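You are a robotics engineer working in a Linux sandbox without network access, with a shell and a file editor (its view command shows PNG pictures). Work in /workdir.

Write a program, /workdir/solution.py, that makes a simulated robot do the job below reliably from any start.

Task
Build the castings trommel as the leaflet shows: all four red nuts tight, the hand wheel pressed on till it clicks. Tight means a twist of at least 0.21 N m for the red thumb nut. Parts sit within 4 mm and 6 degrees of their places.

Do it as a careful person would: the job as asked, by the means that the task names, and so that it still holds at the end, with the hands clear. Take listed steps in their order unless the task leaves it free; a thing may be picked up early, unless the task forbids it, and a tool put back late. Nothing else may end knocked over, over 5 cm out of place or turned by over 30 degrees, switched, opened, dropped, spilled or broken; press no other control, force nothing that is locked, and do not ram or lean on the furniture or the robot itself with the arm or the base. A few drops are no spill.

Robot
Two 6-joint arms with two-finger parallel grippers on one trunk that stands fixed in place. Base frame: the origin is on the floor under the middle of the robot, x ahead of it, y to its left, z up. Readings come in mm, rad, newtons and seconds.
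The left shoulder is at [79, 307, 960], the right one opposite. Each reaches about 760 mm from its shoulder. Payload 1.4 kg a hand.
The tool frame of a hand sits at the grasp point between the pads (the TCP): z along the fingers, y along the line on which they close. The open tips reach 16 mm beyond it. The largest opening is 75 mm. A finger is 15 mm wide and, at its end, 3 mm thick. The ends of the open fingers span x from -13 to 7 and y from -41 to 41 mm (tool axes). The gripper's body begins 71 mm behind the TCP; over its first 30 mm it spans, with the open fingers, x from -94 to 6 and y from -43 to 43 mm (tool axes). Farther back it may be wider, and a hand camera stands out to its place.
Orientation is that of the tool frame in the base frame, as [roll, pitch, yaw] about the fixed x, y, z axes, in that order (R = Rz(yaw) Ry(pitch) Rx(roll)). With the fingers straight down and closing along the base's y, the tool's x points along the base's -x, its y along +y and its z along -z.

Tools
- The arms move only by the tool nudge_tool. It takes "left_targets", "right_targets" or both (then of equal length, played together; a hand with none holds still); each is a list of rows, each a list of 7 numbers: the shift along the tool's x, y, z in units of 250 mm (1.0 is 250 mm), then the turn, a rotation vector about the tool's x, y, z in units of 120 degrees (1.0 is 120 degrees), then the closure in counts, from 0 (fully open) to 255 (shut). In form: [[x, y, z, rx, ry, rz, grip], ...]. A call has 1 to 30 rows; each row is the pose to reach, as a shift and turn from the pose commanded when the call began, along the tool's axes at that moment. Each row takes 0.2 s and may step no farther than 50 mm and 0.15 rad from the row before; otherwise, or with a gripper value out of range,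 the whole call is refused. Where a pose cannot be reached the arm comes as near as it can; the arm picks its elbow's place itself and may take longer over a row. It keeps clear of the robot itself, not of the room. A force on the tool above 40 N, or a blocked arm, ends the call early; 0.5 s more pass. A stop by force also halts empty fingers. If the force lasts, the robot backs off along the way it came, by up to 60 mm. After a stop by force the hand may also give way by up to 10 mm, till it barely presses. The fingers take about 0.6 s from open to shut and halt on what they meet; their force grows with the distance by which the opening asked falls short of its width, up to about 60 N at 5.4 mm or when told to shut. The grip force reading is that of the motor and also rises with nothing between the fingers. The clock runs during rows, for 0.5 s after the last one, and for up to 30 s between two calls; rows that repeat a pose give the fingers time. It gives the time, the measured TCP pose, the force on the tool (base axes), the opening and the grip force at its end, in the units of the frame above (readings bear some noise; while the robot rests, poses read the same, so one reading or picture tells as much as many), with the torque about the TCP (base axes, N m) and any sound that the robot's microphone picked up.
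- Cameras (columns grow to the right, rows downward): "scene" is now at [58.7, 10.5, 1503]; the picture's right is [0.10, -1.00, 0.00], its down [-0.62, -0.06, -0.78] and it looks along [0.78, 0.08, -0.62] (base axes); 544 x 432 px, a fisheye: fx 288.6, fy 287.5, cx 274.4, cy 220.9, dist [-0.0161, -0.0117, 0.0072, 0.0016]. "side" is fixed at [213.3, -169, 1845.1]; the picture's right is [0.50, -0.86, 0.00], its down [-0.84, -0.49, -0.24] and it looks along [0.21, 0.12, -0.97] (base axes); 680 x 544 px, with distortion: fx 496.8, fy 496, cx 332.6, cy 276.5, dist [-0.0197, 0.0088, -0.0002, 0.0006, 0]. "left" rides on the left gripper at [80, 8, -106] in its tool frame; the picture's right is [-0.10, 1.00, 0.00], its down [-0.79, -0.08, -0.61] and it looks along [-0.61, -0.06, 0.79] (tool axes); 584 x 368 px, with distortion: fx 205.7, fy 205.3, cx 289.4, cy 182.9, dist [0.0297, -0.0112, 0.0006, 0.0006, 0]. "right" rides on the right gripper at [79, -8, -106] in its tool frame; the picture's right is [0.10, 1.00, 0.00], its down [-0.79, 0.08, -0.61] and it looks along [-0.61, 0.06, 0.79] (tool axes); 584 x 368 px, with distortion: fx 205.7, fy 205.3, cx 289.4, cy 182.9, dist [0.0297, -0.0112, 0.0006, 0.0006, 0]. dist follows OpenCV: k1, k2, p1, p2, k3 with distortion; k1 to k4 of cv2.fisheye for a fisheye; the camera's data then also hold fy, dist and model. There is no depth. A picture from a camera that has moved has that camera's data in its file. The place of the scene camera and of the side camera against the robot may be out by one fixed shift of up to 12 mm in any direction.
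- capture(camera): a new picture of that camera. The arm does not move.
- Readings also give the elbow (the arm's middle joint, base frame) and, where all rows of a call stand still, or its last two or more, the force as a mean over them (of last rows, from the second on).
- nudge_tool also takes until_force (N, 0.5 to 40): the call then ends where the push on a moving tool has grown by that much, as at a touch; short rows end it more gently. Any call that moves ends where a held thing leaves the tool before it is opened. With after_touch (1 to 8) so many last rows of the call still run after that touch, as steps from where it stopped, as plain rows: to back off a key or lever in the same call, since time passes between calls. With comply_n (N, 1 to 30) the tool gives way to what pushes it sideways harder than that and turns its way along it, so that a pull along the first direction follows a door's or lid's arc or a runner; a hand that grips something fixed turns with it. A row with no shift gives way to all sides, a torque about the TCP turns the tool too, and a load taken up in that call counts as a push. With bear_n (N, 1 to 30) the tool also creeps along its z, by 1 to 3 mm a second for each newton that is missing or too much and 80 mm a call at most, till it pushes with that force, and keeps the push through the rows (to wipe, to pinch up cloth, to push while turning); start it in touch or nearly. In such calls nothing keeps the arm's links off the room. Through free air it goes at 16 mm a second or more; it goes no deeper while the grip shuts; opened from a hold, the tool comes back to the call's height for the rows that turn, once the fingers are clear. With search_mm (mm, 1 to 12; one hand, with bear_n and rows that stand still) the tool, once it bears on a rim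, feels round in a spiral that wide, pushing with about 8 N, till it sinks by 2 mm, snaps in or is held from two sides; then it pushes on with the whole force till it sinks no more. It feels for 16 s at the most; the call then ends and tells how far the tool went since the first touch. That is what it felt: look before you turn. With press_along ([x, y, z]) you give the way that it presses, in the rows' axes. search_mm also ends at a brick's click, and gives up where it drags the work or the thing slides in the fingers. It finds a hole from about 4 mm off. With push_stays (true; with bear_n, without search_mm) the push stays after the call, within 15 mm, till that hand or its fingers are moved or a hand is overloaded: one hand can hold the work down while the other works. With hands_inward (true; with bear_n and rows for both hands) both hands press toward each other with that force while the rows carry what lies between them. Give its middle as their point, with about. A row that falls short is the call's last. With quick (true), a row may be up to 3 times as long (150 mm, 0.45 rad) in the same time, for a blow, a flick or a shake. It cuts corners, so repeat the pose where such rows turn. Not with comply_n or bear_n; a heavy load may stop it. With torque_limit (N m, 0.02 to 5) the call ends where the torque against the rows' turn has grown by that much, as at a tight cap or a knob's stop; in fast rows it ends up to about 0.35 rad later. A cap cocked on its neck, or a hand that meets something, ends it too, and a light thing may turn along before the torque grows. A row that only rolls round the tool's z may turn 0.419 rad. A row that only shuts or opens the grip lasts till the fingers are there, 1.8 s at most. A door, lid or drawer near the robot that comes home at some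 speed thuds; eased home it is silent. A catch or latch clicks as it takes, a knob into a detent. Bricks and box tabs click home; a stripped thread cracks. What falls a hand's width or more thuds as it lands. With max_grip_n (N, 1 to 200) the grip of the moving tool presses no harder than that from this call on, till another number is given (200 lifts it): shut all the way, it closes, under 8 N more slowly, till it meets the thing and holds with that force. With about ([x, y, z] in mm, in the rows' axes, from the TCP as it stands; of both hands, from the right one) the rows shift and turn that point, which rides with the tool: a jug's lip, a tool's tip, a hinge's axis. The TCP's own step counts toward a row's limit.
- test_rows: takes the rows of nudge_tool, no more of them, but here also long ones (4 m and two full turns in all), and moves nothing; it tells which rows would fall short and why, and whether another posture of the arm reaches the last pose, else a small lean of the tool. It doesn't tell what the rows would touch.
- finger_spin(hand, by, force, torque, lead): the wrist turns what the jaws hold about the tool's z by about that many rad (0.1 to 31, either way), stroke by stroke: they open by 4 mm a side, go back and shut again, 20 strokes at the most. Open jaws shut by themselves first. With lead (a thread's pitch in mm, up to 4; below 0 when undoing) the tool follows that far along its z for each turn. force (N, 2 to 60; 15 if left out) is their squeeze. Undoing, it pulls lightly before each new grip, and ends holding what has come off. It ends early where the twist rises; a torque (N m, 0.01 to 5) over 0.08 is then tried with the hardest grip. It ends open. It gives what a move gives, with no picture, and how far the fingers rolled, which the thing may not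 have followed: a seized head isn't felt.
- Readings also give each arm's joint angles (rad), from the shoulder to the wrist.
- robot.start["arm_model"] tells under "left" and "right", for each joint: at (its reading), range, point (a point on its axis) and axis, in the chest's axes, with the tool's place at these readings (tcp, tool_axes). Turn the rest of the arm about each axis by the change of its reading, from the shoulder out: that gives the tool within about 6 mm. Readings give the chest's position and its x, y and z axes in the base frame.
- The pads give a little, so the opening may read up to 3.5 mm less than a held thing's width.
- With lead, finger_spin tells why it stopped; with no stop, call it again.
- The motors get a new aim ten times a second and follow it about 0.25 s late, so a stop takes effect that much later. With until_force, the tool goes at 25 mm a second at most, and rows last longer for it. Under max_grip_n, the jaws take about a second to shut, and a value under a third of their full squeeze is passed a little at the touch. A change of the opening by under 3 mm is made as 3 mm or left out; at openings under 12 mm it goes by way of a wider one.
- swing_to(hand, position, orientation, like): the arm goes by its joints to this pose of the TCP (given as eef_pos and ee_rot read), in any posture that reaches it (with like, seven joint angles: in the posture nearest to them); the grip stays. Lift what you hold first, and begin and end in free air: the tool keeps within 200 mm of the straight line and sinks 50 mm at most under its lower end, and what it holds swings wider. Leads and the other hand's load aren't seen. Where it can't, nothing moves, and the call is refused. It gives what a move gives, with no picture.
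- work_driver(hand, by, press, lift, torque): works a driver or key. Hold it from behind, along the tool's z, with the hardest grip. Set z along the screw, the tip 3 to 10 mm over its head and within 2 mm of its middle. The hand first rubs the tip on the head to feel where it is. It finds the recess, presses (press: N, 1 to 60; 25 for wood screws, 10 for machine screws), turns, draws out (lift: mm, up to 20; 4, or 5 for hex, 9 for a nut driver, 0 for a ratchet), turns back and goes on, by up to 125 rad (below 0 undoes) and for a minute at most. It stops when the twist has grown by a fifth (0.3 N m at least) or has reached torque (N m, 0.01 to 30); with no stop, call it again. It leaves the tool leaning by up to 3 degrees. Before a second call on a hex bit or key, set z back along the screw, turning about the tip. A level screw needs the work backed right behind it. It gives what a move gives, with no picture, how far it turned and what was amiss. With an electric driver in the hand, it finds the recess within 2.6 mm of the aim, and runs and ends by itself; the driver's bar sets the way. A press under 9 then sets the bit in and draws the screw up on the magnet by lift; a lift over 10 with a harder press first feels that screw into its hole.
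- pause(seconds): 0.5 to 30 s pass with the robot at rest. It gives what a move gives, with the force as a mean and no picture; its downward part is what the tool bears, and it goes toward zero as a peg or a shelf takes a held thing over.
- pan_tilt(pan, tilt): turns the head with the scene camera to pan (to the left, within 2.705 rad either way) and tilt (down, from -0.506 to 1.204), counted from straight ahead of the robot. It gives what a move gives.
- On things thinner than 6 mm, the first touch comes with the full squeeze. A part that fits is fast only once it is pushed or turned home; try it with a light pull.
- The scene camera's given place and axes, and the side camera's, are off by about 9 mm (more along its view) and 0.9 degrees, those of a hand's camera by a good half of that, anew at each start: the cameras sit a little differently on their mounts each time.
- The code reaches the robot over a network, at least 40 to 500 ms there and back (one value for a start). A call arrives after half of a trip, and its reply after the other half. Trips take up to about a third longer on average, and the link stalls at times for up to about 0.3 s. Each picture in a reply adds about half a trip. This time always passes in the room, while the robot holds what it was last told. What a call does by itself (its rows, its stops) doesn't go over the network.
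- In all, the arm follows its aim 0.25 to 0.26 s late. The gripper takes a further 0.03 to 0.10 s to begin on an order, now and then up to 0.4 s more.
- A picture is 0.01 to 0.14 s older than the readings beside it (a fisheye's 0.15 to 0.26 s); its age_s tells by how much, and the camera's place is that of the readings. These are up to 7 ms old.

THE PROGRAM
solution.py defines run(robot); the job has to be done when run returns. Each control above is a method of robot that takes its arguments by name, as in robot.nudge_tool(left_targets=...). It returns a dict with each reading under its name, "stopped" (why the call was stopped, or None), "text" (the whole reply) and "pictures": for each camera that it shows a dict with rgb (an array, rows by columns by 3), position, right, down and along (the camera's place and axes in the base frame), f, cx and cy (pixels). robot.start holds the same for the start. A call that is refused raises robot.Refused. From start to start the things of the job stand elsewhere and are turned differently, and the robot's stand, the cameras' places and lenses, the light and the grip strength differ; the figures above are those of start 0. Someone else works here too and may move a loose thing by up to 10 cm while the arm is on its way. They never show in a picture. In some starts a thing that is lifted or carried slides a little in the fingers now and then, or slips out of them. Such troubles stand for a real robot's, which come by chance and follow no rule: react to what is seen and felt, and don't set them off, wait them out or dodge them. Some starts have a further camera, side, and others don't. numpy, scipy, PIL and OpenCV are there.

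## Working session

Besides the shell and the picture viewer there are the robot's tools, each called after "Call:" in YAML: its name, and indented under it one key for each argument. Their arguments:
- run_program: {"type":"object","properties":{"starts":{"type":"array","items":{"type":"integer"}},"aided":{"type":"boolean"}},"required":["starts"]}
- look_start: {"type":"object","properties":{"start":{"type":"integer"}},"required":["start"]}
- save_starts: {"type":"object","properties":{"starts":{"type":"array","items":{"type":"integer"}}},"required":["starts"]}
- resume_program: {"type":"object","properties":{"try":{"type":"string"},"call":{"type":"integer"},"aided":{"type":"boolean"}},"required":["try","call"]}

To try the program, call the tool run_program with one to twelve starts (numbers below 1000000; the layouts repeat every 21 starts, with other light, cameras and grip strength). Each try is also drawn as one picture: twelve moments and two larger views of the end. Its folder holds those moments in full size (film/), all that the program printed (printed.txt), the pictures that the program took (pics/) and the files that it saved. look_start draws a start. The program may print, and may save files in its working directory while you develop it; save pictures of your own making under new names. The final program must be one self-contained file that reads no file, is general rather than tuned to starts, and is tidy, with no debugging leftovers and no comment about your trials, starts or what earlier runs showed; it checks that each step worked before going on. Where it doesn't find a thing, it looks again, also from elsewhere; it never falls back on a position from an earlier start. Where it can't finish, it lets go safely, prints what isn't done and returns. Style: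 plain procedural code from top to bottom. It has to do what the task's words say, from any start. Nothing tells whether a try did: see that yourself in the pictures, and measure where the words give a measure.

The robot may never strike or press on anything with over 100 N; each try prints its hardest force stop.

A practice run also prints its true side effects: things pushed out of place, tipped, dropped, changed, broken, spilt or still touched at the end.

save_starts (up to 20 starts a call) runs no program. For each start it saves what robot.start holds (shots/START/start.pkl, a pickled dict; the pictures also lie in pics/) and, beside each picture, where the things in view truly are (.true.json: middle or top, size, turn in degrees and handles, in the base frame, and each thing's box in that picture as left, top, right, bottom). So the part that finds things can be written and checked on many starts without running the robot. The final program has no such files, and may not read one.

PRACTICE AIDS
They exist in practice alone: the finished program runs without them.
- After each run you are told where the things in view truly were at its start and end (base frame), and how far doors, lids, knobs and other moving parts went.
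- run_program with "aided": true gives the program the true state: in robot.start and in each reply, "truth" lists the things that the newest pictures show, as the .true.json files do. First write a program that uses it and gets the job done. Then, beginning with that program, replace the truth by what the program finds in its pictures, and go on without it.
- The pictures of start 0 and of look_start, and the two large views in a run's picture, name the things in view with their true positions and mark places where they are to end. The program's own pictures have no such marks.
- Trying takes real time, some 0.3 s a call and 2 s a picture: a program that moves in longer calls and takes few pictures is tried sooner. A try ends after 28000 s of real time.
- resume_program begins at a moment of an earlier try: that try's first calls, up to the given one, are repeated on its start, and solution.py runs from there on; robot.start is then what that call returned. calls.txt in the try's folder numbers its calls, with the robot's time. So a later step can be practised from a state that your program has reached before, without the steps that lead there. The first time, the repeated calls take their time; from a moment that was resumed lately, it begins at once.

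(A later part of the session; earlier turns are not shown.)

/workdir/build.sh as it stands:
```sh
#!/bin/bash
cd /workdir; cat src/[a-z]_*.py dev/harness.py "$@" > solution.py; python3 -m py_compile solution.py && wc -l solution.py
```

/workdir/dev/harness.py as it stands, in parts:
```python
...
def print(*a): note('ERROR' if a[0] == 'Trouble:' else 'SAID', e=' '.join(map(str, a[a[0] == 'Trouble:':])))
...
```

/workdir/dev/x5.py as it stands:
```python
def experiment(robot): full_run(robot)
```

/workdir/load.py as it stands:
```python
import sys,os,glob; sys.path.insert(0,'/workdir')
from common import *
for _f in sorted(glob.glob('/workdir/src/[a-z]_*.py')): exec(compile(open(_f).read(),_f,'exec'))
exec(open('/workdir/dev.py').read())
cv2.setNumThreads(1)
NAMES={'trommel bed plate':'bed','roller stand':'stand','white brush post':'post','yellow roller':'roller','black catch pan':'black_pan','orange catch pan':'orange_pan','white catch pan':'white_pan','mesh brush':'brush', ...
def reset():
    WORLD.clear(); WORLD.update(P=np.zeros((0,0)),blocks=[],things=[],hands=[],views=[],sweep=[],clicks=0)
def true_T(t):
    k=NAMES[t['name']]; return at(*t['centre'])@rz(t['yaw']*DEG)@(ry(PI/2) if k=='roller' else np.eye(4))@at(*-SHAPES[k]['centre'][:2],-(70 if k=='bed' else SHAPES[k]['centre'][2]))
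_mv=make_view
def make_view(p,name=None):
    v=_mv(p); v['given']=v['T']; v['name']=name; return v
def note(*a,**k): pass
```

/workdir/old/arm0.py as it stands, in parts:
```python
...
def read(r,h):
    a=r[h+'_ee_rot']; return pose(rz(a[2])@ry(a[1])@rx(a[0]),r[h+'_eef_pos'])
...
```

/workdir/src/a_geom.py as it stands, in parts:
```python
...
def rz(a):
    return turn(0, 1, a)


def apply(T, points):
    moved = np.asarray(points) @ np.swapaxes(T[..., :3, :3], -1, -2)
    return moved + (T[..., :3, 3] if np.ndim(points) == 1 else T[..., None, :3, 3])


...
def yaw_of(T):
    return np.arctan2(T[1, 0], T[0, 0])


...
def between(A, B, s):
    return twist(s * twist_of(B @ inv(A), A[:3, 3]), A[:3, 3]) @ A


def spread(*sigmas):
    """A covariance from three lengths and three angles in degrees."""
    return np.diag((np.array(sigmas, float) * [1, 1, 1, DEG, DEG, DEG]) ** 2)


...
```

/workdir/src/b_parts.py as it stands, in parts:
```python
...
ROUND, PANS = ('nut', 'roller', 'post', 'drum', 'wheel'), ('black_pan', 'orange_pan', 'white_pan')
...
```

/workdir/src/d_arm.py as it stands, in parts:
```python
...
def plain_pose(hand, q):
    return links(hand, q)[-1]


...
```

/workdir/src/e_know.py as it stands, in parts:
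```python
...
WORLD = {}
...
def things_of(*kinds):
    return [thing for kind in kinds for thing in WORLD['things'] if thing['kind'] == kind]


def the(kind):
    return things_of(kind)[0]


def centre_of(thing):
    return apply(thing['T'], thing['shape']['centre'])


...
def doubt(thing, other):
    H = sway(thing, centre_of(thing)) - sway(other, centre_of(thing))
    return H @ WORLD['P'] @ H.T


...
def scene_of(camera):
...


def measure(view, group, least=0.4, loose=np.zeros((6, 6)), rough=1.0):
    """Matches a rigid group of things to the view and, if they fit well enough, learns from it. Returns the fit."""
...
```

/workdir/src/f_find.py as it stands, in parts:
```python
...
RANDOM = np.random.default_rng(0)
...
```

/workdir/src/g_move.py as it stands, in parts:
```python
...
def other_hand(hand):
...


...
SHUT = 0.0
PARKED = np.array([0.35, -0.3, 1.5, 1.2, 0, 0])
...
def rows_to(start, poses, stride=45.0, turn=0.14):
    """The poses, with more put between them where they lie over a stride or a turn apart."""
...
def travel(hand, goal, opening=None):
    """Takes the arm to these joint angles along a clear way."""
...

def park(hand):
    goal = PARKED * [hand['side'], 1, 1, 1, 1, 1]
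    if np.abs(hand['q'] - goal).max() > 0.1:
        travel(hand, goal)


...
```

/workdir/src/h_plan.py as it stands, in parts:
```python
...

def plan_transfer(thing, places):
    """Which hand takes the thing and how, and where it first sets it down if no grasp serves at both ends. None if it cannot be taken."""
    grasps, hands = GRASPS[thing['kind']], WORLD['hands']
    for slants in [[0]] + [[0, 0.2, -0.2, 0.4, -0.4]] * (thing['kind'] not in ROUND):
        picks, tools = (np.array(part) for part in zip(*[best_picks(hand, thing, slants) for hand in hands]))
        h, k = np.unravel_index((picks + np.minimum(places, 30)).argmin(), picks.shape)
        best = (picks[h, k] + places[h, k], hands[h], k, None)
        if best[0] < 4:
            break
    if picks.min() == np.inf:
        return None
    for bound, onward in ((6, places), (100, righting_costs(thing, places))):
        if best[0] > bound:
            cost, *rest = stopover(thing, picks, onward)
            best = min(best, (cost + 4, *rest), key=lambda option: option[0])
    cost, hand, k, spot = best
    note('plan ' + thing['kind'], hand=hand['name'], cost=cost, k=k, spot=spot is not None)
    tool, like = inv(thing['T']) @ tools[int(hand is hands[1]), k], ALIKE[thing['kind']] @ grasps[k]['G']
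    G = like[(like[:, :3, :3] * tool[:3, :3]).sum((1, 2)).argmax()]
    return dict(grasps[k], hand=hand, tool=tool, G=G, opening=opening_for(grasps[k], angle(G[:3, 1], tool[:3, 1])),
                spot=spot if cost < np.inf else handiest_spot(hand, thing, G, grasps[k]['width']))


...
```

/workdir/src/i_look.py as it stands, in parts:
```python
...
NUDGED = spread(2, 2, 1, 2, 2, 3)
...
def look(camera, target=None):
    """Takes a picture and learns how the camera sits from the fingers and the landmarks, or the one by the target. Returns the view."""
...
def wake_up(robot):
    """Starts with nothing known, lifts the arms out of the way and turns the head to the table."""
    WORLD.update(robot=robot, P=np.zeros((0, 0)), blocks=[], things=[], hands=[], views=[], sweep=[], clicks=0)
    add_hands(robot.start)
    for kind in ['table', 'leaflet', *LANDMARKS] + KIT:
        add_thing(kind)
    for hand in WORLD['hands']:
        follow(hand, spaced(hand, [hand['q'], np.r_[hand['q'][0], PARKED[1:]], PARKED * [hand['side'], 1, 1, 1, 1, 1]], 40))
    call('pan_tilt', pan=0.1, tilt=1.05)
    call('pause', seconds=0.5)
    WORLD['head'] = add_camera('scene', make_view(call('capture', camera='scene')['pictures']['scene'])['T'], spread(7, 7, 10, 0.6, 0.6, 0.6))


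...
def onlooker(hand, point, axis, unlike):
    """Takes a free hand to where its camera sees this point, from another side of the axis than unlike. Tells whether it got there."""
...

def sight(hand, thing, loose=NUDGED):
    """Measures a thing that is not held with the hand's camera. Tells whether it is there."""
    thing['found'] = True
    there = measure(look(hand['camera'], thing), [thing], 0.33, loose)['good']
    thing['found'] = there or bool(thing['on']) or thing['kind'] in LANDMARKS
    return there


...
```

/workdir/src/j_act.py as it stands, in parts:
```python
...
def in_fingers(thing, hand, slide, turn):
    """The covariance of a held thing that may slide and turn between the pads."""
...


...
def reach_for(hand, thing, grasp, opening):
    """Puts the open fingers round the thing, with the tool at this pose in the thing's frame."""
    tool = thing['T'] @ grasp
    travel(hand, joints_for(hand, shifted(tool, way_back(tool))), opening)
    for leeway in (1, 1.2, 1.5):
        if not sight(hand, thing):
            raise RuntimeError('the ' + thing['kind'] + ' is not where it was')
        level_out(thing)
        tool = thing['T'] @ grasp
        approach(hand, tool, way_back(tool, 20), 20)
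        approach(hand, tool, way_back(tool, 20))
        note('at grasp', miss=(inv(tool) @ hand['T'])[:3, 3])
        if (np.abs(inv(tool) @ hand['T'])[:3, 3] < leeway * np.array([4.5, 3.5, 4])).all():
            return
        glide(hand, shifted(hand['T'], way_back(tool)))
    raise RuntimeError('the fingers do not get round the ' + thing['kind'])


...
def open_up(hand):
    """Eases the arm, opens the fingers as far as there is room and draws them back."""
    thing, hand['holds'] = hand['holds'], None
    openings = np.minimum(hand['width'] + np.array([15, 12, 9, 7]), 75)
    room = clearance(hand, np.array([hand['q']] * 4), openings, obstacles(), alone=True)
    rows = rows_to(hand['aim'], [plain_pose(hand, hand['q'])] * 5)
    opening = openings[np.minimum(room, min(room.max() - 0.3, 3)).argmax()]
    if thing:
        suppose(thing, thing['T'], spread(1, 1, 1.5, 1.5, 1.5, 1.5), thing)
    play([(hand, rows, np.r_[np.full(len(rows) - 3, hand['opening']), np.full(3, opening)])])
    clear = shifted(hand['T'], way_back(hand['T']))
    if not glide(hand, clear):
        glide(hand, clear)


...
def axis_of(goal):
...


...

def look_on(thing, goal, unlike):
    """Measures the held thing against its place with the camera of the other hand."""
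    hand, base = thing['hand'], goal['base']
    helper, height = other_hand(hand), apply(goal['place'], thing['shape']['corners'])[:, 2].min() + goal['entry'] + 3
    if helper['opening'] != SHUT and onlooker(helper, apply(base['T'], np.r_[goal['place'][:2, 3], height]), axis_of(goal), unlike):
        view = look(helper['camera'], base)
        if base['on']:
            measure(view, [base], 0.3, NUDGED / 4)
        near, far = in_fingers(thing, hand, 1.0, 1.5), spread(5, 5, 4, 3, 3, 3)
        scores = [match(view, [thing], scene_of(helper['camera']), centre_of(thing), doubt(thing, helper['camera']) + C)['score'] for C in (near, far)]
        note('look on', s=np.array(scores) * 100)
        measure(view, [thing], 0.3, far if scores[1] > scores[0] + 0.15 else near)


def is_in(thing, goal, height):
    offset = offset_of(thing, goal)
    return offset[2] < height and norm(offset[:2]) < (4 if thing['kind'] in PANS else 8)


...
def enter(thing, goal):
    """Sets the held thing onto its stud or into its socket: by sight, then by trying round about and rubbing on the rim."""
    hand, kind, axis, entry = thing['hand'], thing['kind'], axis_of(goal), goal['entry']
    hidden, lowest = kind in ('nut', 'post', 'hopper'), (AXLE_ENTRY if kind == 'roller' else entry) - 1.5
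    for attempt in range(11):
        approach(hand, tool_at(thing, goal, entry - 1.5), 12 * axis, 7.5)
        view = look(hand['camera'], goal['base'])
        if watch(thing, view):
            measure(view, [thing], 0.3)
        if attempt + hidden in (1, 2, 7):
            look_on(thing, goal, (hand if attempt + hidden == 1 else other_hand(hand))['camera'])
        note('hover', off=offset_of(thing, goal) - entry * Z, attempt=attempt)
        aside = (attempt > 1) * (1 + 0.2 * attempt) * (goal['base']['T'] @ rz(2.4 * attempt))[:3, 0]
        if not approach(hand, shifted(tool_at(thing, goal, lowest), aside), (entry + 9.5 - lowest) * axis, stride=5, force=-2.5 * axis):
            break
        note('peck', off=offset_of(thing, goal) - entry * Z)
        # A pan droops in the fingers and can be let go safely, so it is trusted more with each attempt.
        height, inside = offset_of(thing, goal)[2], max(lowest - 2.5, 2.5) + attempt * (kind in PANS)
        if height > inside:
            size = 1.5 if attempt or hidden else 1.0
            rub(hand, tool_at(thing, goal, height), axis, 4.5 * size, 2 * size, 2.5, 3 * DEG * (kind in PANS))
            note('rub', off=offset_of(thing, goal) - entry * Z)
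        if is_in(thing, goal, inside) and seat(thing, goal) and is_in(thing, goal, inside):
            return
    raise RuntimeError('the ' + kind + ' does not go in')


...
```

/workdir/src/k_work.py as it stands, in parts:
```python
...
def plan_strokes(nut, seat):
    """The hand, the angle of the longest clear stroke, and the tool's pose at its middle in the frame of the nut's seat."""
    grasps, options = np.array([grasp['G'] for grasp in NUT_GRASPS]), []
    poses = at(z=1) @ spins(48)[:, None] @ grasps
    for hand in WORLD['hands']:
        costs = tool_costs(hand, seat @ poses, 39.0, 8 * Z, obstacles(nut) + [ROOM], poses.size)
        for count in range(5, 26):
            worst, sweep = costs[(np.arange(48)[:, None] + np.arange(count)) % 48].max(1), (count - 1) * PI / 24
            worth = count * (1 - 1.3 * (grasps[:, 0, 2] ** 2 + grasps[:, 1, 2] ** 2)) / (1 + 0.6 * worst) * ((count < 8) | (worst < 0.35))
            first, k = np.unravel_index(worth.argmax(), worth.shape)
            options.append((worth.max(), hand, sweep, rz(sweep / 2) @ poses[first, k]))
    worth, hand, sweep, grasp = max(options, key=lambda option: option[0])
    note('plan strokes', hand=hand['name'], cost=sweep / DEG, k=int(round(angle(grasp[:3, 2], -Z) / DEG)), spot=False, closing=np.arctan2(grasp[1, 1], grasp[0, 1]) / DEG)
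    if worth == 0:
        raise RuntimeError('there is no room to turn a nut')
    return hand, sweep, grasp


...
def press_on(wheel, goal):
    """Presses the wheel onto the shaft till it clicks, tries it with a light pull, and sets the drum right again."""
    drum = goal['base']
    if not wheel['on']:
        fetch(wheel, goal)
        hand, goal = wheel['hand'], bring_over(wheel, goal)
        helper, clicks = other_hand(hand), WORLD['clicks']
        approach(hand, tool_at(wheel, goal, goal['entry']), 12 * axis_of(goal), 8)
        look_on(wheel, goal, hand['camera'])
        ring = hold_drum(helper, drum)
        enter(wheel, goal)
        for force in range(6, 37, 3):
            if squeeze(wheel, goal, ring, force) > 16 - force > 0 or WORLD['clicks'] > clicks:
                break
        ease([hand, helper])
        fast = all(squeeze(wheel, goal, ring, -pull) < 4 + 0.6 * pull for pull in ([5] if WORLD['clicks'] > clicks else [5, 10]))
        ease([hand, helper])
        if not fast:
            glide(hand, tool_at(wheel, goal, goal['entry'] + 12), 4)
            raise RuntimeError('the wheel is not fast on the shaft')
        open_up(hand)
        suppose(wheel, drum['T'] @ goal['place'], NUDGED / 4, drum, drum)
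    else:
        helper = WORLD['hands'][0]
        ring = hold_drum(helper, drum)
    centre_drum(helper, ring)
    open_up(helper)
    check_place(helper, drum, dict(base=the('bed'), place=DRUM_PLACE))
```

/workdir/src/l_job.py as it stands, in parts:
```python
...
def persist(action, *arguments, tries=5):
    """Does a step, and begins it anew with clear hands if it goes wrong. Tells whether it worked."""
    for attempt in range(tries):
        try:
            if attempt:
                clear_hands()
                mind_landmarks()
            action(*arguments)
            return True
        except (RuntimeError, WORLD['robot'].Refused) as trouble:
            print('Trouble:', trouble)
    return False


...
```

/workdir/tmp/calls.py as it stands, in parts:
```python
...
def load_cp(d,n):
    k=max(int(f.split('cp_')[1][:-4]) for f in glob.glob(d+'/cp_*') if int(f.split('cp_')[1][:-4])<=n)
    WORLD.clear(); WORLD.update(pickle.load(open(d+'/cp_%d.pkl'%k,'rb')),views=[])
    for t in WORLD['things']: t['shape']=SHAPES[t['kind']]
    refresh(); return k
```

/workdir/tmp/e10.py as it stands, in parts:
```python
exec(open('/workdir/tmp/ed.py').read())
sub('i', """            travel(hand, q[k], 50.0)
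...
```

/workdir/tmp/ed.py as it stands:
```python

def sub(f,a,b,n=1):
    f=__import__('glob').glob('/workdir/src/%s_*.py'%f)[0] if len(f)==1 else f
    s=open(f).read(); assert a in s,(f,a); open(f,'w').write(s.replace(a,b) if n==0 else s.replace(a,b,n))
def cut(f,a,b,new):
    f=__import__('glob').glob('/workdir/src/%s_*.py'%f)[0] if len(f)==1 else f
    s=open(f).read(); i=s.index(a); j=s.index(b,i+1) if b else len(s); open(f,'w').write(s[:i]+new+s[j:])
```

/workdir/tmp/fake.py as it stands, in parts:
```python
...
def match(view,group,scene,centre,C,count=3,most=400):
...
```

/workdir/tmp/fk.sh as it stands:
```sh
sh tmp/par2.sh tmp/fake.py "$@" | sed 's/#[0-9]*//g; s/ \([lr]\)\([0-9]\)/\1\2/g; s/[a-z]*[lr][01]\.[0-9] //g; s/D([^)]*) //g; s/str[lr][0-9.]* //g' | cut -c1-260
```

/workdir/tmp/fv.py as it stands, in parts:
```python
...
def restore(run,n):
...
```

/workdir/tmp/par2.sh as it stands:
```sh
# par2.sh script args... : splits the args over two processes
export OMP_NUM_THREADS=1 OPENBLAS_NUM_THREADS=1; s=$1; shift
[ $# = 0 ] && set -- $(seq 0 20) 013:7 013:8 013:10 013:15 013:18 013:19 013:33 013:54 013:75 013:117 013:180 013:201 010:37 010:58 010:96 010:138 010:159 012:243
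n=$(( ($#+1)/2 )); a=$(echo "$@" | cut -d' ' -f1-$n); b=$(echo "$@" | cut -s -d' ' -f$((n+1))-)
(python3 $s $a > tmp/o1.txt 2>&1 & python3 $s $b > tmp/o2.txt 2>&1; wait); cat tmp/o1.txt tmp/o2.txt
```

View /workdir/tmp/v.png

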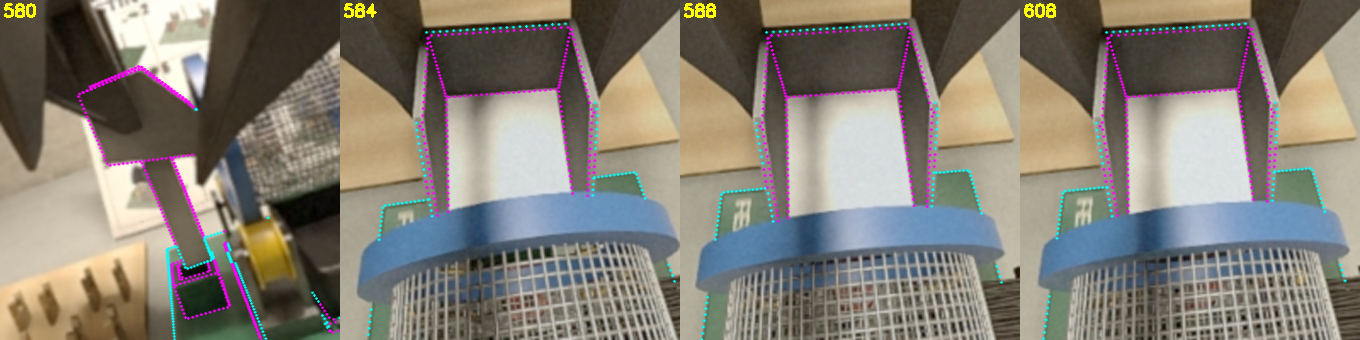

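```bash
cd /workdir && export OMP_NUM_THREADS=1 OPENBLAS_NUM_THREADS=1 && cat > tmp/e11.py <<'EOF'
exec(open('/workdir/tmp/ed.py').read())
sub('g', """def park(hand):
    goal = PARKED * [hand['side'], 1, 1, 1, 1, 1]
    if np.abs(hand['q'] - goal).max() > 0.1:
        travel(hand, goal)
""", """def parking(hand):
    return PARKED * [hand['side'], 1, 1, 1, 1, 1]


def is_parked(hand):
    return np.abs(hand['q'] - parking(hand)).max() < 0.1


def park(hand):
    if not is_parked(hand):
        travel(hand, parking(hand))
""")
sub('i', "PARKED[1:]], PARKED * [hand['side'], 1, 1, 1, 1, 1]], 40))", "PARKED[1:]], parking(hand)], 40))")
sub('i', "sweep=[], clicks=0)", "sweep=[], clicks=0, setbacks=0)")
sub('i', "def sight(hand, thing, loose=NUDGED):", "def sight(hand, thing, loose=NUDGED, least=0.33):")
sub('i', "[thing], 0.33, loose)['good']", "[thing], least, loose)['good']")
sub('j', """        if not sight(hand, thing):
            raise RuntimeError('the ' + thing['kind'] + ' is not where it was')""", """        if not sight(hand, thing, least=0.31 - 0.035 * WORLD['setbacks']):
            raise RuntimeError('the ' + thing['kind'] + ' is not where it was')""")
sub('j', "    rows = rows_to(hand['aim'], [plain_pose(hand, hand['q'])] * 5)\n",
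    "    rows = rows_to(hand['aim'], [between(hand['aim'], plain_pose(hand, hand['q']), share) for share in (0.35, 0.6, 0.72, 0.72, 0.72, 0.72)])\n")
cut('j', "def look_on(", "def is_in(", '''def look_on(thing, goal, elsewhere=False):
    """Measures the held thing against its place with the camera of the other hand, if that is free."""
    hand, base = thing['hand'], goal['base']
    helper, height = other_hand(hand), apply(goal['place'], thing['shape']['corners'])[:, 2].min() + goal['entry'] + 3
    if helper['opening'] == SHUT:
        return
    if elsewhere or is_parked(helper):
        point = apply(base['T'], np.r_[goal['place'][:2, 3], height])
        onlooker(helper, point, axis_of(goal), (hand if is_parked(helper) else helper)['camera'])
    if not is_parked(helper):
        view = look(helper['camera'], base)
        if base['on']:
            measure(view, [base], 0.3, NUDGED / 4)
        near, far = in_fingers(thing, hand, 1.0, 1.5), spread(5, 5, 4, 3, 3, 3)
        scores = [match(view, [thing], scene_of(helper['camera']), centre_of(thing), doubt(thing, helper['camera']) + C)['score'] for C in (near, far)]
        note('look on', s=np.array(scores) * 100)
        measure(view, [thing], 0.3, far if scores[1] > scores[0] + 0.15 else near)


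''')
sub('j', """        if attempt + hidden in (1, 2, 7):
            look_on(thing, goal, (hand if attempt + hidden == 1 else other_hand(hand))['camera'])
""", """        if attempt or hidden:
            look_on(thing, goal, elsewhere=attempt + hidden in (2, 5, 8))
""")
sub('k', "look_on(wheel, goal, hand['camera'])", "look_on(wheel, goal)")
sub('j', "(4 if thing['kind'] in PANS else 8)", "(height + 2 if thing['kind'] in PANS else 8)")
sub('l', """        try:
            if attempt:""", """        WORLD['setbacks'] = attempt
        try:
            if attempt:""")
sub('h', """        h, k = np.unravel_index((picks + np.minimum(places, 30)).argmin(), picks.shape)
""", """        picks += whim(picks.shape)
        h, k = np.unravel_index((picks + np.minimum(places, 30)).argmin(), picks.shape)
""")
sub('h', """def plan_transfer(""", '''def whim(shape):
    """Chance costs, so that a step that keeps going wrong is tried in another way."""
    return RANDOM.uniform(0, 0.8, shape) * max(WORLD['setbacks'] - 1, 0)


def plan_transfer(''')
sub('k', """        for count in range(5, 26):
""", """        handy = (1 - 1.3 * (grasps[:, 0, 2] ** 2 + grasps[:, 1, 2] ** 2)) / (1 + whim(costs.shape) + whim(1))
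        for count in range(5, 26):
""")
sub('k', "worth = count * (1 - 1.3 * (grasps[:, 0, 2] ** 2 + grasps[:, 1, 2] ** 2)) / (1 + 0.6 * worst)", "worth = count * handy / (1 + 0.6 * worst)")
EOF
python3 tmp/e11.py && sed -i "s/sweep=\[\],clicks=0)/sweep=[],clicks=0,setbacks=0)/" load.py && sed -i "s/'rb')),views=\[\])$/'rb')),views=[],setbacks=0)/" tmp/calls.py && ./build.sh dev/x5.py && cat src/f_find.py
```

```text
2393 solution.py


# ---------------------------------------------------------------- finding a thing anywhere on the table

HUES = ('grey', 'wood', 'beech', 'yellow', 'orange', 'red', 'green', 'blue')
RANDOM = np.random.default_rng(0)
GROUND = dict(T=np.eye(4), on=None)


def table_front():
    return the('table')['T'][0, 3]


def ground_under(points):
    height = np.full(np.shape(points)[:-1], TABLE)
    for thing in things_of(*LANDMARKS):
        if thing['found']:
            half, top = ((152, 92), 14) if thing['kind'] == 'bed' else ((142, 170), BOARD)
            height[(np.abs(apply(inv(thing['T']), points)[..., :2]) < half).all(-1)] = TABLE + top
    return height


def hue_of(chroma):
    misses = []
    for name in HUES:
        c = np.float32(PAINTS[name][1:])
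        share = np.clip(chroma @ c / (c @ c), *((0.8, 1.3) if name in ('wood', 'beech') else (0.6, 2)))
        misses.append(norm(chroma - share[..., None] * c))
    return np.argmin(misses, 0).astype(np.uint8)


def blot(view, mask, things):
    for thing in things:
        points = apply(thing['T'], thing['shape']['corners'])
        if apply(inv(view['T']), points)[:, 2].min() > 5:
            cv2.fillConvexPoly(mask, cv2.convexHull(pixels(view, points).clip(-3000, 3000).astype(np.int32)), 0)
    return mask


def keep_view(view):
    """Keeps the view for later searches, with the hue of each pixel and the pixels that the hand leaves free."""
    camera, tone = view['camera'], tones(view['rgb'])
    view.update(T=camera['T'], slopes={}, from_bed=inv(the('bed')['T']) @ camera['T'])
    view['free'] = blot(view, np.ones(tone.shape[:2], np.uint8), [t for t in scene_of(camera) if t.get('mask')])
    view['free'][230:] *= not camera['hand']
    spots = np.mgrid[250:600:8, -450:600:8, TABLE + 5:TABLE + 6].reshape(3, -1).T
    uv = pixels(view, spots)
    u, v = uv[in_picture(view, uv)].astype(int).T
    chroma = tone[v, u, 1:][view['free'][v, u] > 0]
    chroma, white = np.r_[chroma, chroma - PAINTS['wood'][1:]], np.array([0.08, 0.13])
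    for width in (0.06, 0.04, 0.02):
        weight = np.exp(-0.5 * (norm(chroma - white) / width) ** 2)
        white = (weight @ chroma + white) / (weight.sum() + 1)
    view['hue'] = hue_of(tone[..., 1:] - np.float32(white))
    WORLD['views'] = WORLD['views'][:1] + WORLD['views'][1:][-9:] + [view]


def clues(view):
    """Maps of where the view is unexplained, dark or rich in edges, and of the edges' directions at three blurs."""
    tone = cv2.GaussianBlur(tones(view['rgb']), (0, 0), 0.7)
    du, dv = cv2.Sobel(tone, -1, 1, 0), cv2.Sobel(tone, -1, 0, 1)
    grain = np.stack([(du * du - dv * dv).sum(-1), 2 * (du * dv).sum(-1)], -1) / ((du * du + dv * dv).sum(-1)[..., None] + 0.55 ** 2)
    lines = np.zeros_like(grain)
    for thing in things_of('table', *LANDMARKS):
        if thing['found']:
            edge = outline(view, thing, [thing], 3000)
            for uv, (a, b) in zip(edge['uv'], edge['normal']):
                ends = np.rint([uv + (4 * b, -4 * a), uv - (4 * b, -4 * a)]).astype(int).tolist()
                cv2.line(lines, *ends, (a * a - b * b, 2 * a * b), 6)
    grain *= 1 - 0.95 * np.clip((unit(grain) * lines).sum(-1, keepdims=True), 0, 1) ** 2
    free = cv2.erode(blot(view, view['free'].copy(), [t for t in known() if t['kind'] == 'leaflet']), np.ones((9, 9), np.uint8))
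    free = blot(view, free, [t for t in known() if t['kind'] not in LANDMARKS + ('table',)])
    free = cv2.erode(free, np.ones((3, 3), np.uint8), borderValue=0).astype(np.float32)
    around = cv2.GaussianBlur(tone[..., 0] * free, (0, 0), 25) / (cv2.GaussianBlur(free, (0, 0), 25) + 1e-6)
    grains = [cv2.GaussianBlur(grain * free[..., None], (0, 0), blur) for blur in (1.8, 1.2, 0.6)]
    return dict(view=view, free=free, dark=np.clip((around - tone[..., 0]) * 2, 0, 1),
                grains=[1.3 * g / (norm(g)[..., None] + 0.6) for g in grains],
                busy=np.clip(7 * cv2.GaussianBlur(norm(grain) ** 2 * free, (0, 0), 2.5 if view['fisheye'] else 4), 0, 1))


def likeness(clue, paint):
    hue, hues = hue_of(np.float32(paint[1:])), clue['view']['hue']
    like = (hues == hue).astype(np.float32)
    if paint[0] < -1:
        like = np.maximum(0.4 * like * clue['busy'], clue['dark'] * (hues <= 1))
    elif hue == 0:
        like = like * np.sqrt(clue['busy']) * (1 - clue['dark']) if paint[0] > 0 else (like + np.float32(0.8) * (hues == 1)) * clue['busy']
    return cv2.GaussianBlur(like, (0, 0), 1.2)


def pattern(shape, rest):
    """The thing as it rests on the ground about its middle, with edge and face points that mostly show from above."""
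    rng = np.random.default_rng(0)
    T = at(*-apply(rest, shape['centre'])[:2], -apply(rest, shape['points'])[:, 2].min()) @ rest
    thing, shown, spots = dict(shape=shape, T=T), np.zeros(len(shape['points'])), []
    points = apply(T, shape['points'])
    for eye in apply(rz(np.arange(6) * PI / 3 + 0.3), (500, 0, 800)):
        to_eye = apply(inv(T), eye) - shape['points']
        on = np.flatnonzero(shape['sharp'] | ((to_eye * shape['n1']).sum(1) * (to_eye * shape['n2']).sum(1) < 0))
        shown[on] += cast([thing], eye, unit(points[on] - eye))[0] > norm(points[on] - eye) - 0.8
        rays = unit(centre_of(thing) + rng.uniform(-1, 1, (300, 3)) * shape['radius'] - eye)
        depth, owner, paint = cast([thing], eye, rays)
        spots.append(np.c_[eye + depth[:, None] * rays, paint][owner == 0])
    shown *= 1 + (np.abs(points[:, :2]).max(1) > 140)
    some, spots = rng.choice(len(points), 90, replace=False, p=shown ** 2 / (shown ** 2).sum()), rng.permutation(np.concatenate(spots))[:45]
    paints, which = np.unique(spots[:, 3:], axis=0, return_inverse=True)
    return dict(T=T, foot=rng.permutation(points[points[:, 2] < 1.5])[:30], points=points[some],
                ahead=apply(T, shape['points'] + shape['along'])[some], spots=spots[:, :3], paints=paints, which=which.ravel())


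def rested(tries, foot):
    """The poses of a thing with this foot at each x, y and yaw: level, or leaning on the edge of a board."""
    T = at(*tries[:, :2].T, TABLE) @ rz(tries[:, 2])
    T[:, 2, 3] = ground_under(T[:, :3, 3])
    for board in things_of(*BOARDS):
        if board['found'] and norm(foot).max() < 140:
            middle, points = apply(inv(board['T']), T[:, :3, 3]), apply(inv(board['T']) @ T, foot)
            axis = (np.abs(middle[:, :2]) - (142, 170)).argmax(1)
            out = np.eye(3)[axis] * np.sign(middle)
            far = (points * out[:, None]).sum(-1).max(1)
            leans = (T[:, 2, 3] == TABLE) & (np.abs(points[..., :2]) < (141, 169)).all(-1).any(1)
            slope = leans * BOARD / np.maximum(far - np.where(axis, 170, 142), 20)
            T[:, :3, :3] = Rotation.from_rotvec(np.cross(Z, out @ board['T'][:3, :3].T) * slope[:, None]).as_matrix() @ T[:, :3, :3]
            T[:, 2, 3] += slope * (far - (middle * out).sum(1))
    return T


def rate(poses, form, maps, level, edges, spots):
    """How well the colours and edges in all the views bear out each pose."""
    sums = np.zeros((4, len(poses)))
    for clue, likes in maps:
        view = clue['view']
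        size = view['focal'][0] / norm(poses[:, :3, 3] - view['T'][:3, 3])
        seen = np.flatnonzero(in_picture(view, pixels(view, poses[:, :3, 3]), -10) & (view['fisheye'] | (size > 0.33)))
        for k in np.array_split(seen, len(seen) // 1000 + 1)[:len(seen)]:
            uv, weight = pixels(view, apply(poses[k], form['spots'][:spots])), np.minimum(size[k], 1)
            free = sample(clue['free'], uv)
            like = sum(sample(image, uv) * (form['which'][:spots] == n) for n, image in enumerate(likes))
            sums[:2, k] += weight * [(like * free).mean(1), free.mean(1)]
            if edges:
                uv = pixels(view, apply(poses[k], form['points'][:edges]))
                a, b = np.moveaxis(pixels(view, apply(poses[k], form['ahead'][:edges])) - uv, -1, 0)
                grain, free = sample(clue['grains'][level], uv), sample(clue['free'], uv)
                agree = (grain[..., 0] * (b * b - a * a) - grain[..., 1] * 2 * a * b) / (a * a + b * b + 1e-3)
                sums[2:, k] += weight * [(agree * free).mean(1), free.mean(1)]
    return sums[0] / (sums[1] + 0.1) * (sums[2] / (sums[3] + 0.1) + 0.1)


def candidates(kind, rest, all_clues, near, within, count=4):
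    """The likeliest poses of such a thing, within some x, y and yaw of a place, with their rates."""
    form, period = pattern(SHAPES[kind], rest), PERIODS.get(kind, 2 * PI) if abs(rest[2, 2]) > 0.99 else 2 * PI
    maps, size = [(clue, [likeness(clue, paint) for paint in form['paints']]) for clue in all_clues], SHAPES[kind]['radius']
    tries = near + RANDOM.uniform(-1, 1, (int(within[0] * within[1] / 12) + 300, 3)) * within
    many = min(5000 if kind in ('stand', 'hopper', 'white_pan') else 2000, 3 * len(tries))
    for number, spots, jitter in ((3 * many, 12, 1.5), (many, 24, 4 / size)):
        colour = rate(rested(tries, form['foot'][:1]), form, maps, 0, 0, spots) ** 4 * (tries[:, 0] > table_front()) + 1e-12
        tries = tries[RANDOM.choice(len(tries), number, p=colour / colour.sum())]
        tries += RANDOM.normal(size=(number, 3)) * [4, 4, jitter * within[2] / PI]
    for level, keep, width in ((0, many // 100 + 10, 1), (0, 16, 0.6), (1, 9, 0.4), (2, 6, 0.2), (2, count, 0)):
        poses = rested(tries, form['foot'])
        score, best = rate(poses, form, maps, level, *((45, 20) if width == 1 else (90, 45))), []
        for _ in range(keep):
            best.append((score.max(), score.argmax()))
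            apart = wrap(tries - tries[score.argmax()], np.array([1e5, 1e5, period]))
            score[norm(apart * [1, 1, 0.6 * size]) < 8 + size / 8] -= 1
        tries = tries[[k for _, k in best]]
        tries = np.r_[tries, (tries + RANDOM.normal(size=(35, keep, 3)) * [4, 4, 7 / size] * (1 + size / 150) * width).reshape(-1, 3)]
    return [(score, poses[k] @ form['T']) for score, k in best]


def examine(shape, T, C, views):
    """Refines a pose in the three views that show it best. Returns the pose, its covariance and how well it fits."""
    def worth(view):
        uv = pixels(view, apply(T, shape['points'][::7]))
        return (sample(view['free'], uv[None])[0] * in_picture(view, uv)).mean() * view['focal'][0] / norm(view['T'][:3, 3] - T[:3, 3])
    scores = []
    for view in sorted(views, key=worth)[:-4:-1]:
        thing = dict(shape=shape, T=T)
        fit = match(view, [thing], known() + [thing], centre_of(thing), C + spread(1, 1, 1, 0.5, 0.5, 0.5), count=2, most=200)
        gain = C @ inv(np.eye(6) + fit['info'] @ (C + spread(1, 1, 1, 1, 1, 1)))
        T, C = twist(gain @ fit['pull'], fit['centre']) @ T, C - gain @ fit['info'] @ C
        scores.append((fit['score'], worth(view) + 1e-6))
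    return T, (C + C.T) / 2, np.average([s for s, _ in scores], weights=[w for _, w in scores])


def level_out(thing):
    """A thing that stands about upright on one level stands exactly so."""
    T, points = thing['T'], thing['shape']['points']
    foot = apply(T, points[points[:, 2] < 0.1])
    heights = ground_under(np.concatenate([foot + 4 * way for way in (X, -X, Y, -Y)]))
    if np.ptp(heights) == 0 and T[2, 2] > np.cos(6 * DEG + 2 / thing['shape']['radius']) and abs(T[2, 3] - heights[0]) < 4:
        info = np.diag([0.3, 0.3 * DEG, 0.3 * DEG] ** np.full(3, -2.0))
        learn(sway(thing, T[:3, 3])[2:5], info, info @ np.r_[heights[0] - T[2, 3], np.cross(T[:3, 2], Z)[:2]], np.zeros((3, 3)))


def overlaps(thing, T):
    others = [other for other in obstacles(thing)[:-1] if other['shape']['radius'] < 150]
    return thing['shape']['radius'] < 150 and (gaps(apply(T, skin_of(thing)), 0.0, others) < -0.5).mean() > 0.08


def hub_first(T, views):
    """A lying drum looks nearly the same either way round. Returns the pose with its blue hub at the end where that shows."""
    poses, hub, votes = [T, T @ at(z=180) @ rx(PI)], RANDOM.uniform((-7, -7, 182), (7, 7, 191), (60, 3)), [0, 0]
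    for view in views:
        for k in (0, 1):
            points, eye = apply(poses[k], hub), view['T'][:3, 3]
            uv, instead = pixels(view, points), cast([dict(the('drum'), T=poses[1 - k])], eye, unit(points - eye))[2]
            u, v = uv[in_picture(view, uv) & (norm(instead - PAINTS['blue']) > 0.01)].round().astype(int).T
            votes[k] += (view['hue'][v, u] == HUES.index('blue')).sum()
    note('hub', votes=np.array(votes))
    return poses[np.argmax(votes)]


def fits_of(thing, rest, all_clues, near, within, least):
    """The likely (fit, pose, covariance) about a place for the thing resting in this way, as far as they could fit better than least."""
    shape, found, fits = thing['shape'], candidates(thing['kind'], rest, all_clues, near, within), []
    C = spread(2.5, 2.5, 2, 4, 4, 4) if shape['radius'] < 150 else spread(4, 4, 0.1, 0.05, 0.05, 2)
    for score, T in found:
        if score > 0.6 * found[0][0] and score > 2.5 * least ** 2 and not overlaps(thing, T):
            T, left, fit = examine(shape, T, C, [clue['view'] for clue in all_clues])
            fits.append((np.sqrt(score) * fit, T, left + C / 4))
            thing['results'].append((np.sqrt(score) * fit, score, fit, rest[2, 2], T))
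    return fits


def redness(nut, T, all_clues):
    """From 0 to 1, how well the red in the views has the extent that a nut at this pose would give it."""
    points = apply(T, nut['shape']['centre']) + np.random.default_rng(0).uniform(-19, 19, (1500, 3))
    sums = np.full(2, 1e-6)
    for clue in all_clues:
        view, eye = clue['view'], clue['view']['T'][:3, 3]
        uv = pixels(view, points)
        due = norm(cast([dict(nut, T=T)], eye, unit(points - eye))[2] - PAINTS['red']) < 0.01
        seen = sample(np.float32(view['hue'] == HUES.index('red')), uv[None])[0]
        weight = sample(clue['free'], uv[None])[0] * in_picture(view, uv) * (view['focal'][0] / norm(points - eye)) ** 3
        sums += [np.minimum(due, seen) @ weight, np.maximum(due, seen) @ weight]
    return sums[0] / sums[1]


def find(thing, all_clues, near, within, least=0.16):
    """Searches the views for the thing, upright first and then lying. Tells whether it was found."""
    kind, shape, views = thing['kind'], thing['shape'], [clue['view'] for clue in all_clues]
    thing['found'], best, rests = False, (least, None, None), [np.eye(4)] + OTHER_RESTS.get(kind, [])
    thing['results'] = []
    for rest in rests + rests[:1]:
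        if best[0] < 0.21:
            handicap = 0.04 * (best[1] is not None and best[1][2, 2] > 0.9 > rest[2, 2])
            fits = [(fit - handicap, T, C) for fit, T, C in fits_of(thing, rest, all_clues, near, within, best[0])]
            best = max([best] + fits, key=lambda option: option[0])
    if best[1] is not None and kind in ('nut', 'wheel'):
        # These look much the same however they lie, so all the ways are compared.
        near, within = apply(best[1], shape['centre']) * [1, 1, 0], (shape['radius'] / 2, shape['radius'] / 2, PI)
        fits = [fit for rest in rests for fit in fits_of(thing, rest, all_clues, near, within, 0.7 * best[0])]
        thing['red'] = [(f[0], redness(thing, f[1], all_clues), f[1][:3, 2]) for f in [best] + fits]
        best = max([best] + fits, key=lambda option: option[0] * (redness(thing, option[1], all_clues) ** 3 if kind == 'nut' else 1))
    for view in views:
        view['slopes'] = {}
    if best[1] is not None:
        suppose(thing, hub_first(best[1], views) if kind == 'drum' and best[1][2, 2] < 0.5 else best[1], best[2], GROUND)
        if kind not in LANDMARKS + ('leaflet', 'roller'):
            level_out(thing)
        for clue in all_clues:
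            blot(clue['view'], clue['free'], [thing] * (kind not in LANDMARKS))
    return thing['found']


def find_table(view):
    """The table's front edge is the strongest step from dark to bright along the rows ahead of the robot."""
    spots = np.mgrid[140:400:2, -400:500:20, TABLE:TABLE + 1][..., 0].transpose(1, 2, 0)
    rows = tones(sample(view['rgb'], pixels(view, spots)))[..., 0]
    suppose(the('table'), at(spots[2 + np.median(rows[4:] - rows[:-4], 1).argmax(), 0, 0], 0, TABLE), spread(25, 0.1, 0.1, 0.01, 0.01, 3), GROUND)


def fit_at(thing, T):
    """How well the kept views bear out that the thing is about here."""
    found, thing['found'] = thing['found'], False
    fit = examine(thing['shape'], T, spread(3, 3, 0.5, 0.1, 0.1, 2), WORLD['views'])[2]
    thing['found'] = found
    return fit


def tell_ends_apart():
    """The bed's outline is the same either way round. Takes it to lie the way that its ribs and rods fit."""
    bed = the('bed')
    fits = [fit_at(bed, bed['T'] @ rz(turn)) for turn in (0, PI)]
    note('ends', fits=100 * np.array(fits))
    if fits[1] > fits[0]:
        suppose(bed, bed['T'] @ rz(PI), spread(3, 3, 0.1, 0.05, 0.05, 2), bed)


def find_boards(all_clues):
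    for board, side in zip(things_of(*BOARDS), (1, -1)):
        if not board['found']:
            find(board, all_clues, (table_front() + 220, the('bed')['T'][1, 3] + 320 * side, -PI / 2), (100, 180, 0.12), 0.07)
```

```bash
cd /workdir && export OMP_NUM_THREADS=1 OPENBLAS_NUM_THREADS=1 && ./build.sh dev/x5.py && sh tmp/fk.sh 2 4 16 18; grep -ac "look on" /tmp/fk_start2/log.txt; tail -1 /tmp/fk_start2/log.txt; cat > tmp/t11.py <<'EOF'
exec(open('/workdir/tmp/fv.py').read())
def note(tag,**k): print(tag,k)
load_cp('/workdir/runs/016_start1102',720)
nut=[t for t in things_of('nut') if t['on']][-1]
for s in range(5):
    WORLD['setbacks']=s; plan_strokes(nut,nut['T']@rz(-yaw_of(inv(the('bed')['T'])@nut['T'])))
EOF
python3 tmp/t11.py; df -h /workdir | tail -1
```

```text
2393 solution.py
2 cpu 25 sim 1523 drul3.6 
4 cpu 23 sim 1516 stal3.5 roll3.0 
16 cpu 26 sim 1549 stal3.6 drul2.4 
18 cpu 24 sim 1617 brur2.0 hop linf hopl8.5* 
8
 620  1523 SAID e=The trommel is built.
plan strokes {'hand': 'left', 'cost': 29.999999999999996, 'k': 10, 'spot': False, 'closing': np.float64(-165.0)}
/dev/vda        252G   13G   70G  15% /Traceback (most recent call last):
  File "/workdir/tmp/t11.py", line 6, in <module>
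    WORLD['setbacks']=s; plan_strokes(nut,nut['T']@rz(-yaw_of(inv(the('bed')['T'])@nut['T'])))
                         ~~~~~~~~~~~~^^^^^^^^^^^^^^^^^^^^^^^^^^^^^^^^^^^^^^^^^^^^^^^^^^^^^^^^^
  File "/workdir/src/k_work.py", line 134, in plan_strokes
    raise RuntimeError('there is no room to turn a nut')
RuntimeError: there is no room to turn a nut
```

```bash
cd /workdir && export OMP_NUM_THREADS=1 OPENBLAS_NUM_THREADS=1 && sed -i "s/^nut=.*/nut=max(things_of('nut'),key=lambda t:t['T'][2,3]-t['T'][1,3]\/10)/" tmp/t11.py && python3 tmp/t11.py
```

```text
plan strokes {'hand': 'left', 'cost': 112.49999999999999, 'k': 30, 'spot': False, 'closing': np.float64(153.74999999999997)}
plan strokes {'hand': 'left', 'cost': 112.49999999999999, 'k': 30, 'spot': False, 'closing': np.float64(153.74999999999997)}
plan strokes {'hand': 'left', 'cost': 112.49999999999999, 'k': 30, 'spot': False, 'closing': np.float64(153.74999999999997)}
plan strokes {'hand': 'left', 'cost': 97.5, 'k': 25, 'spot': False, 'closing': np.float64(153.74999999999997)}
plan strokes {'hand': 'left', 'cost': 105.0, 'k': 30, 'spot': False, 'closing': np.float64(157.49999999999997)}
```

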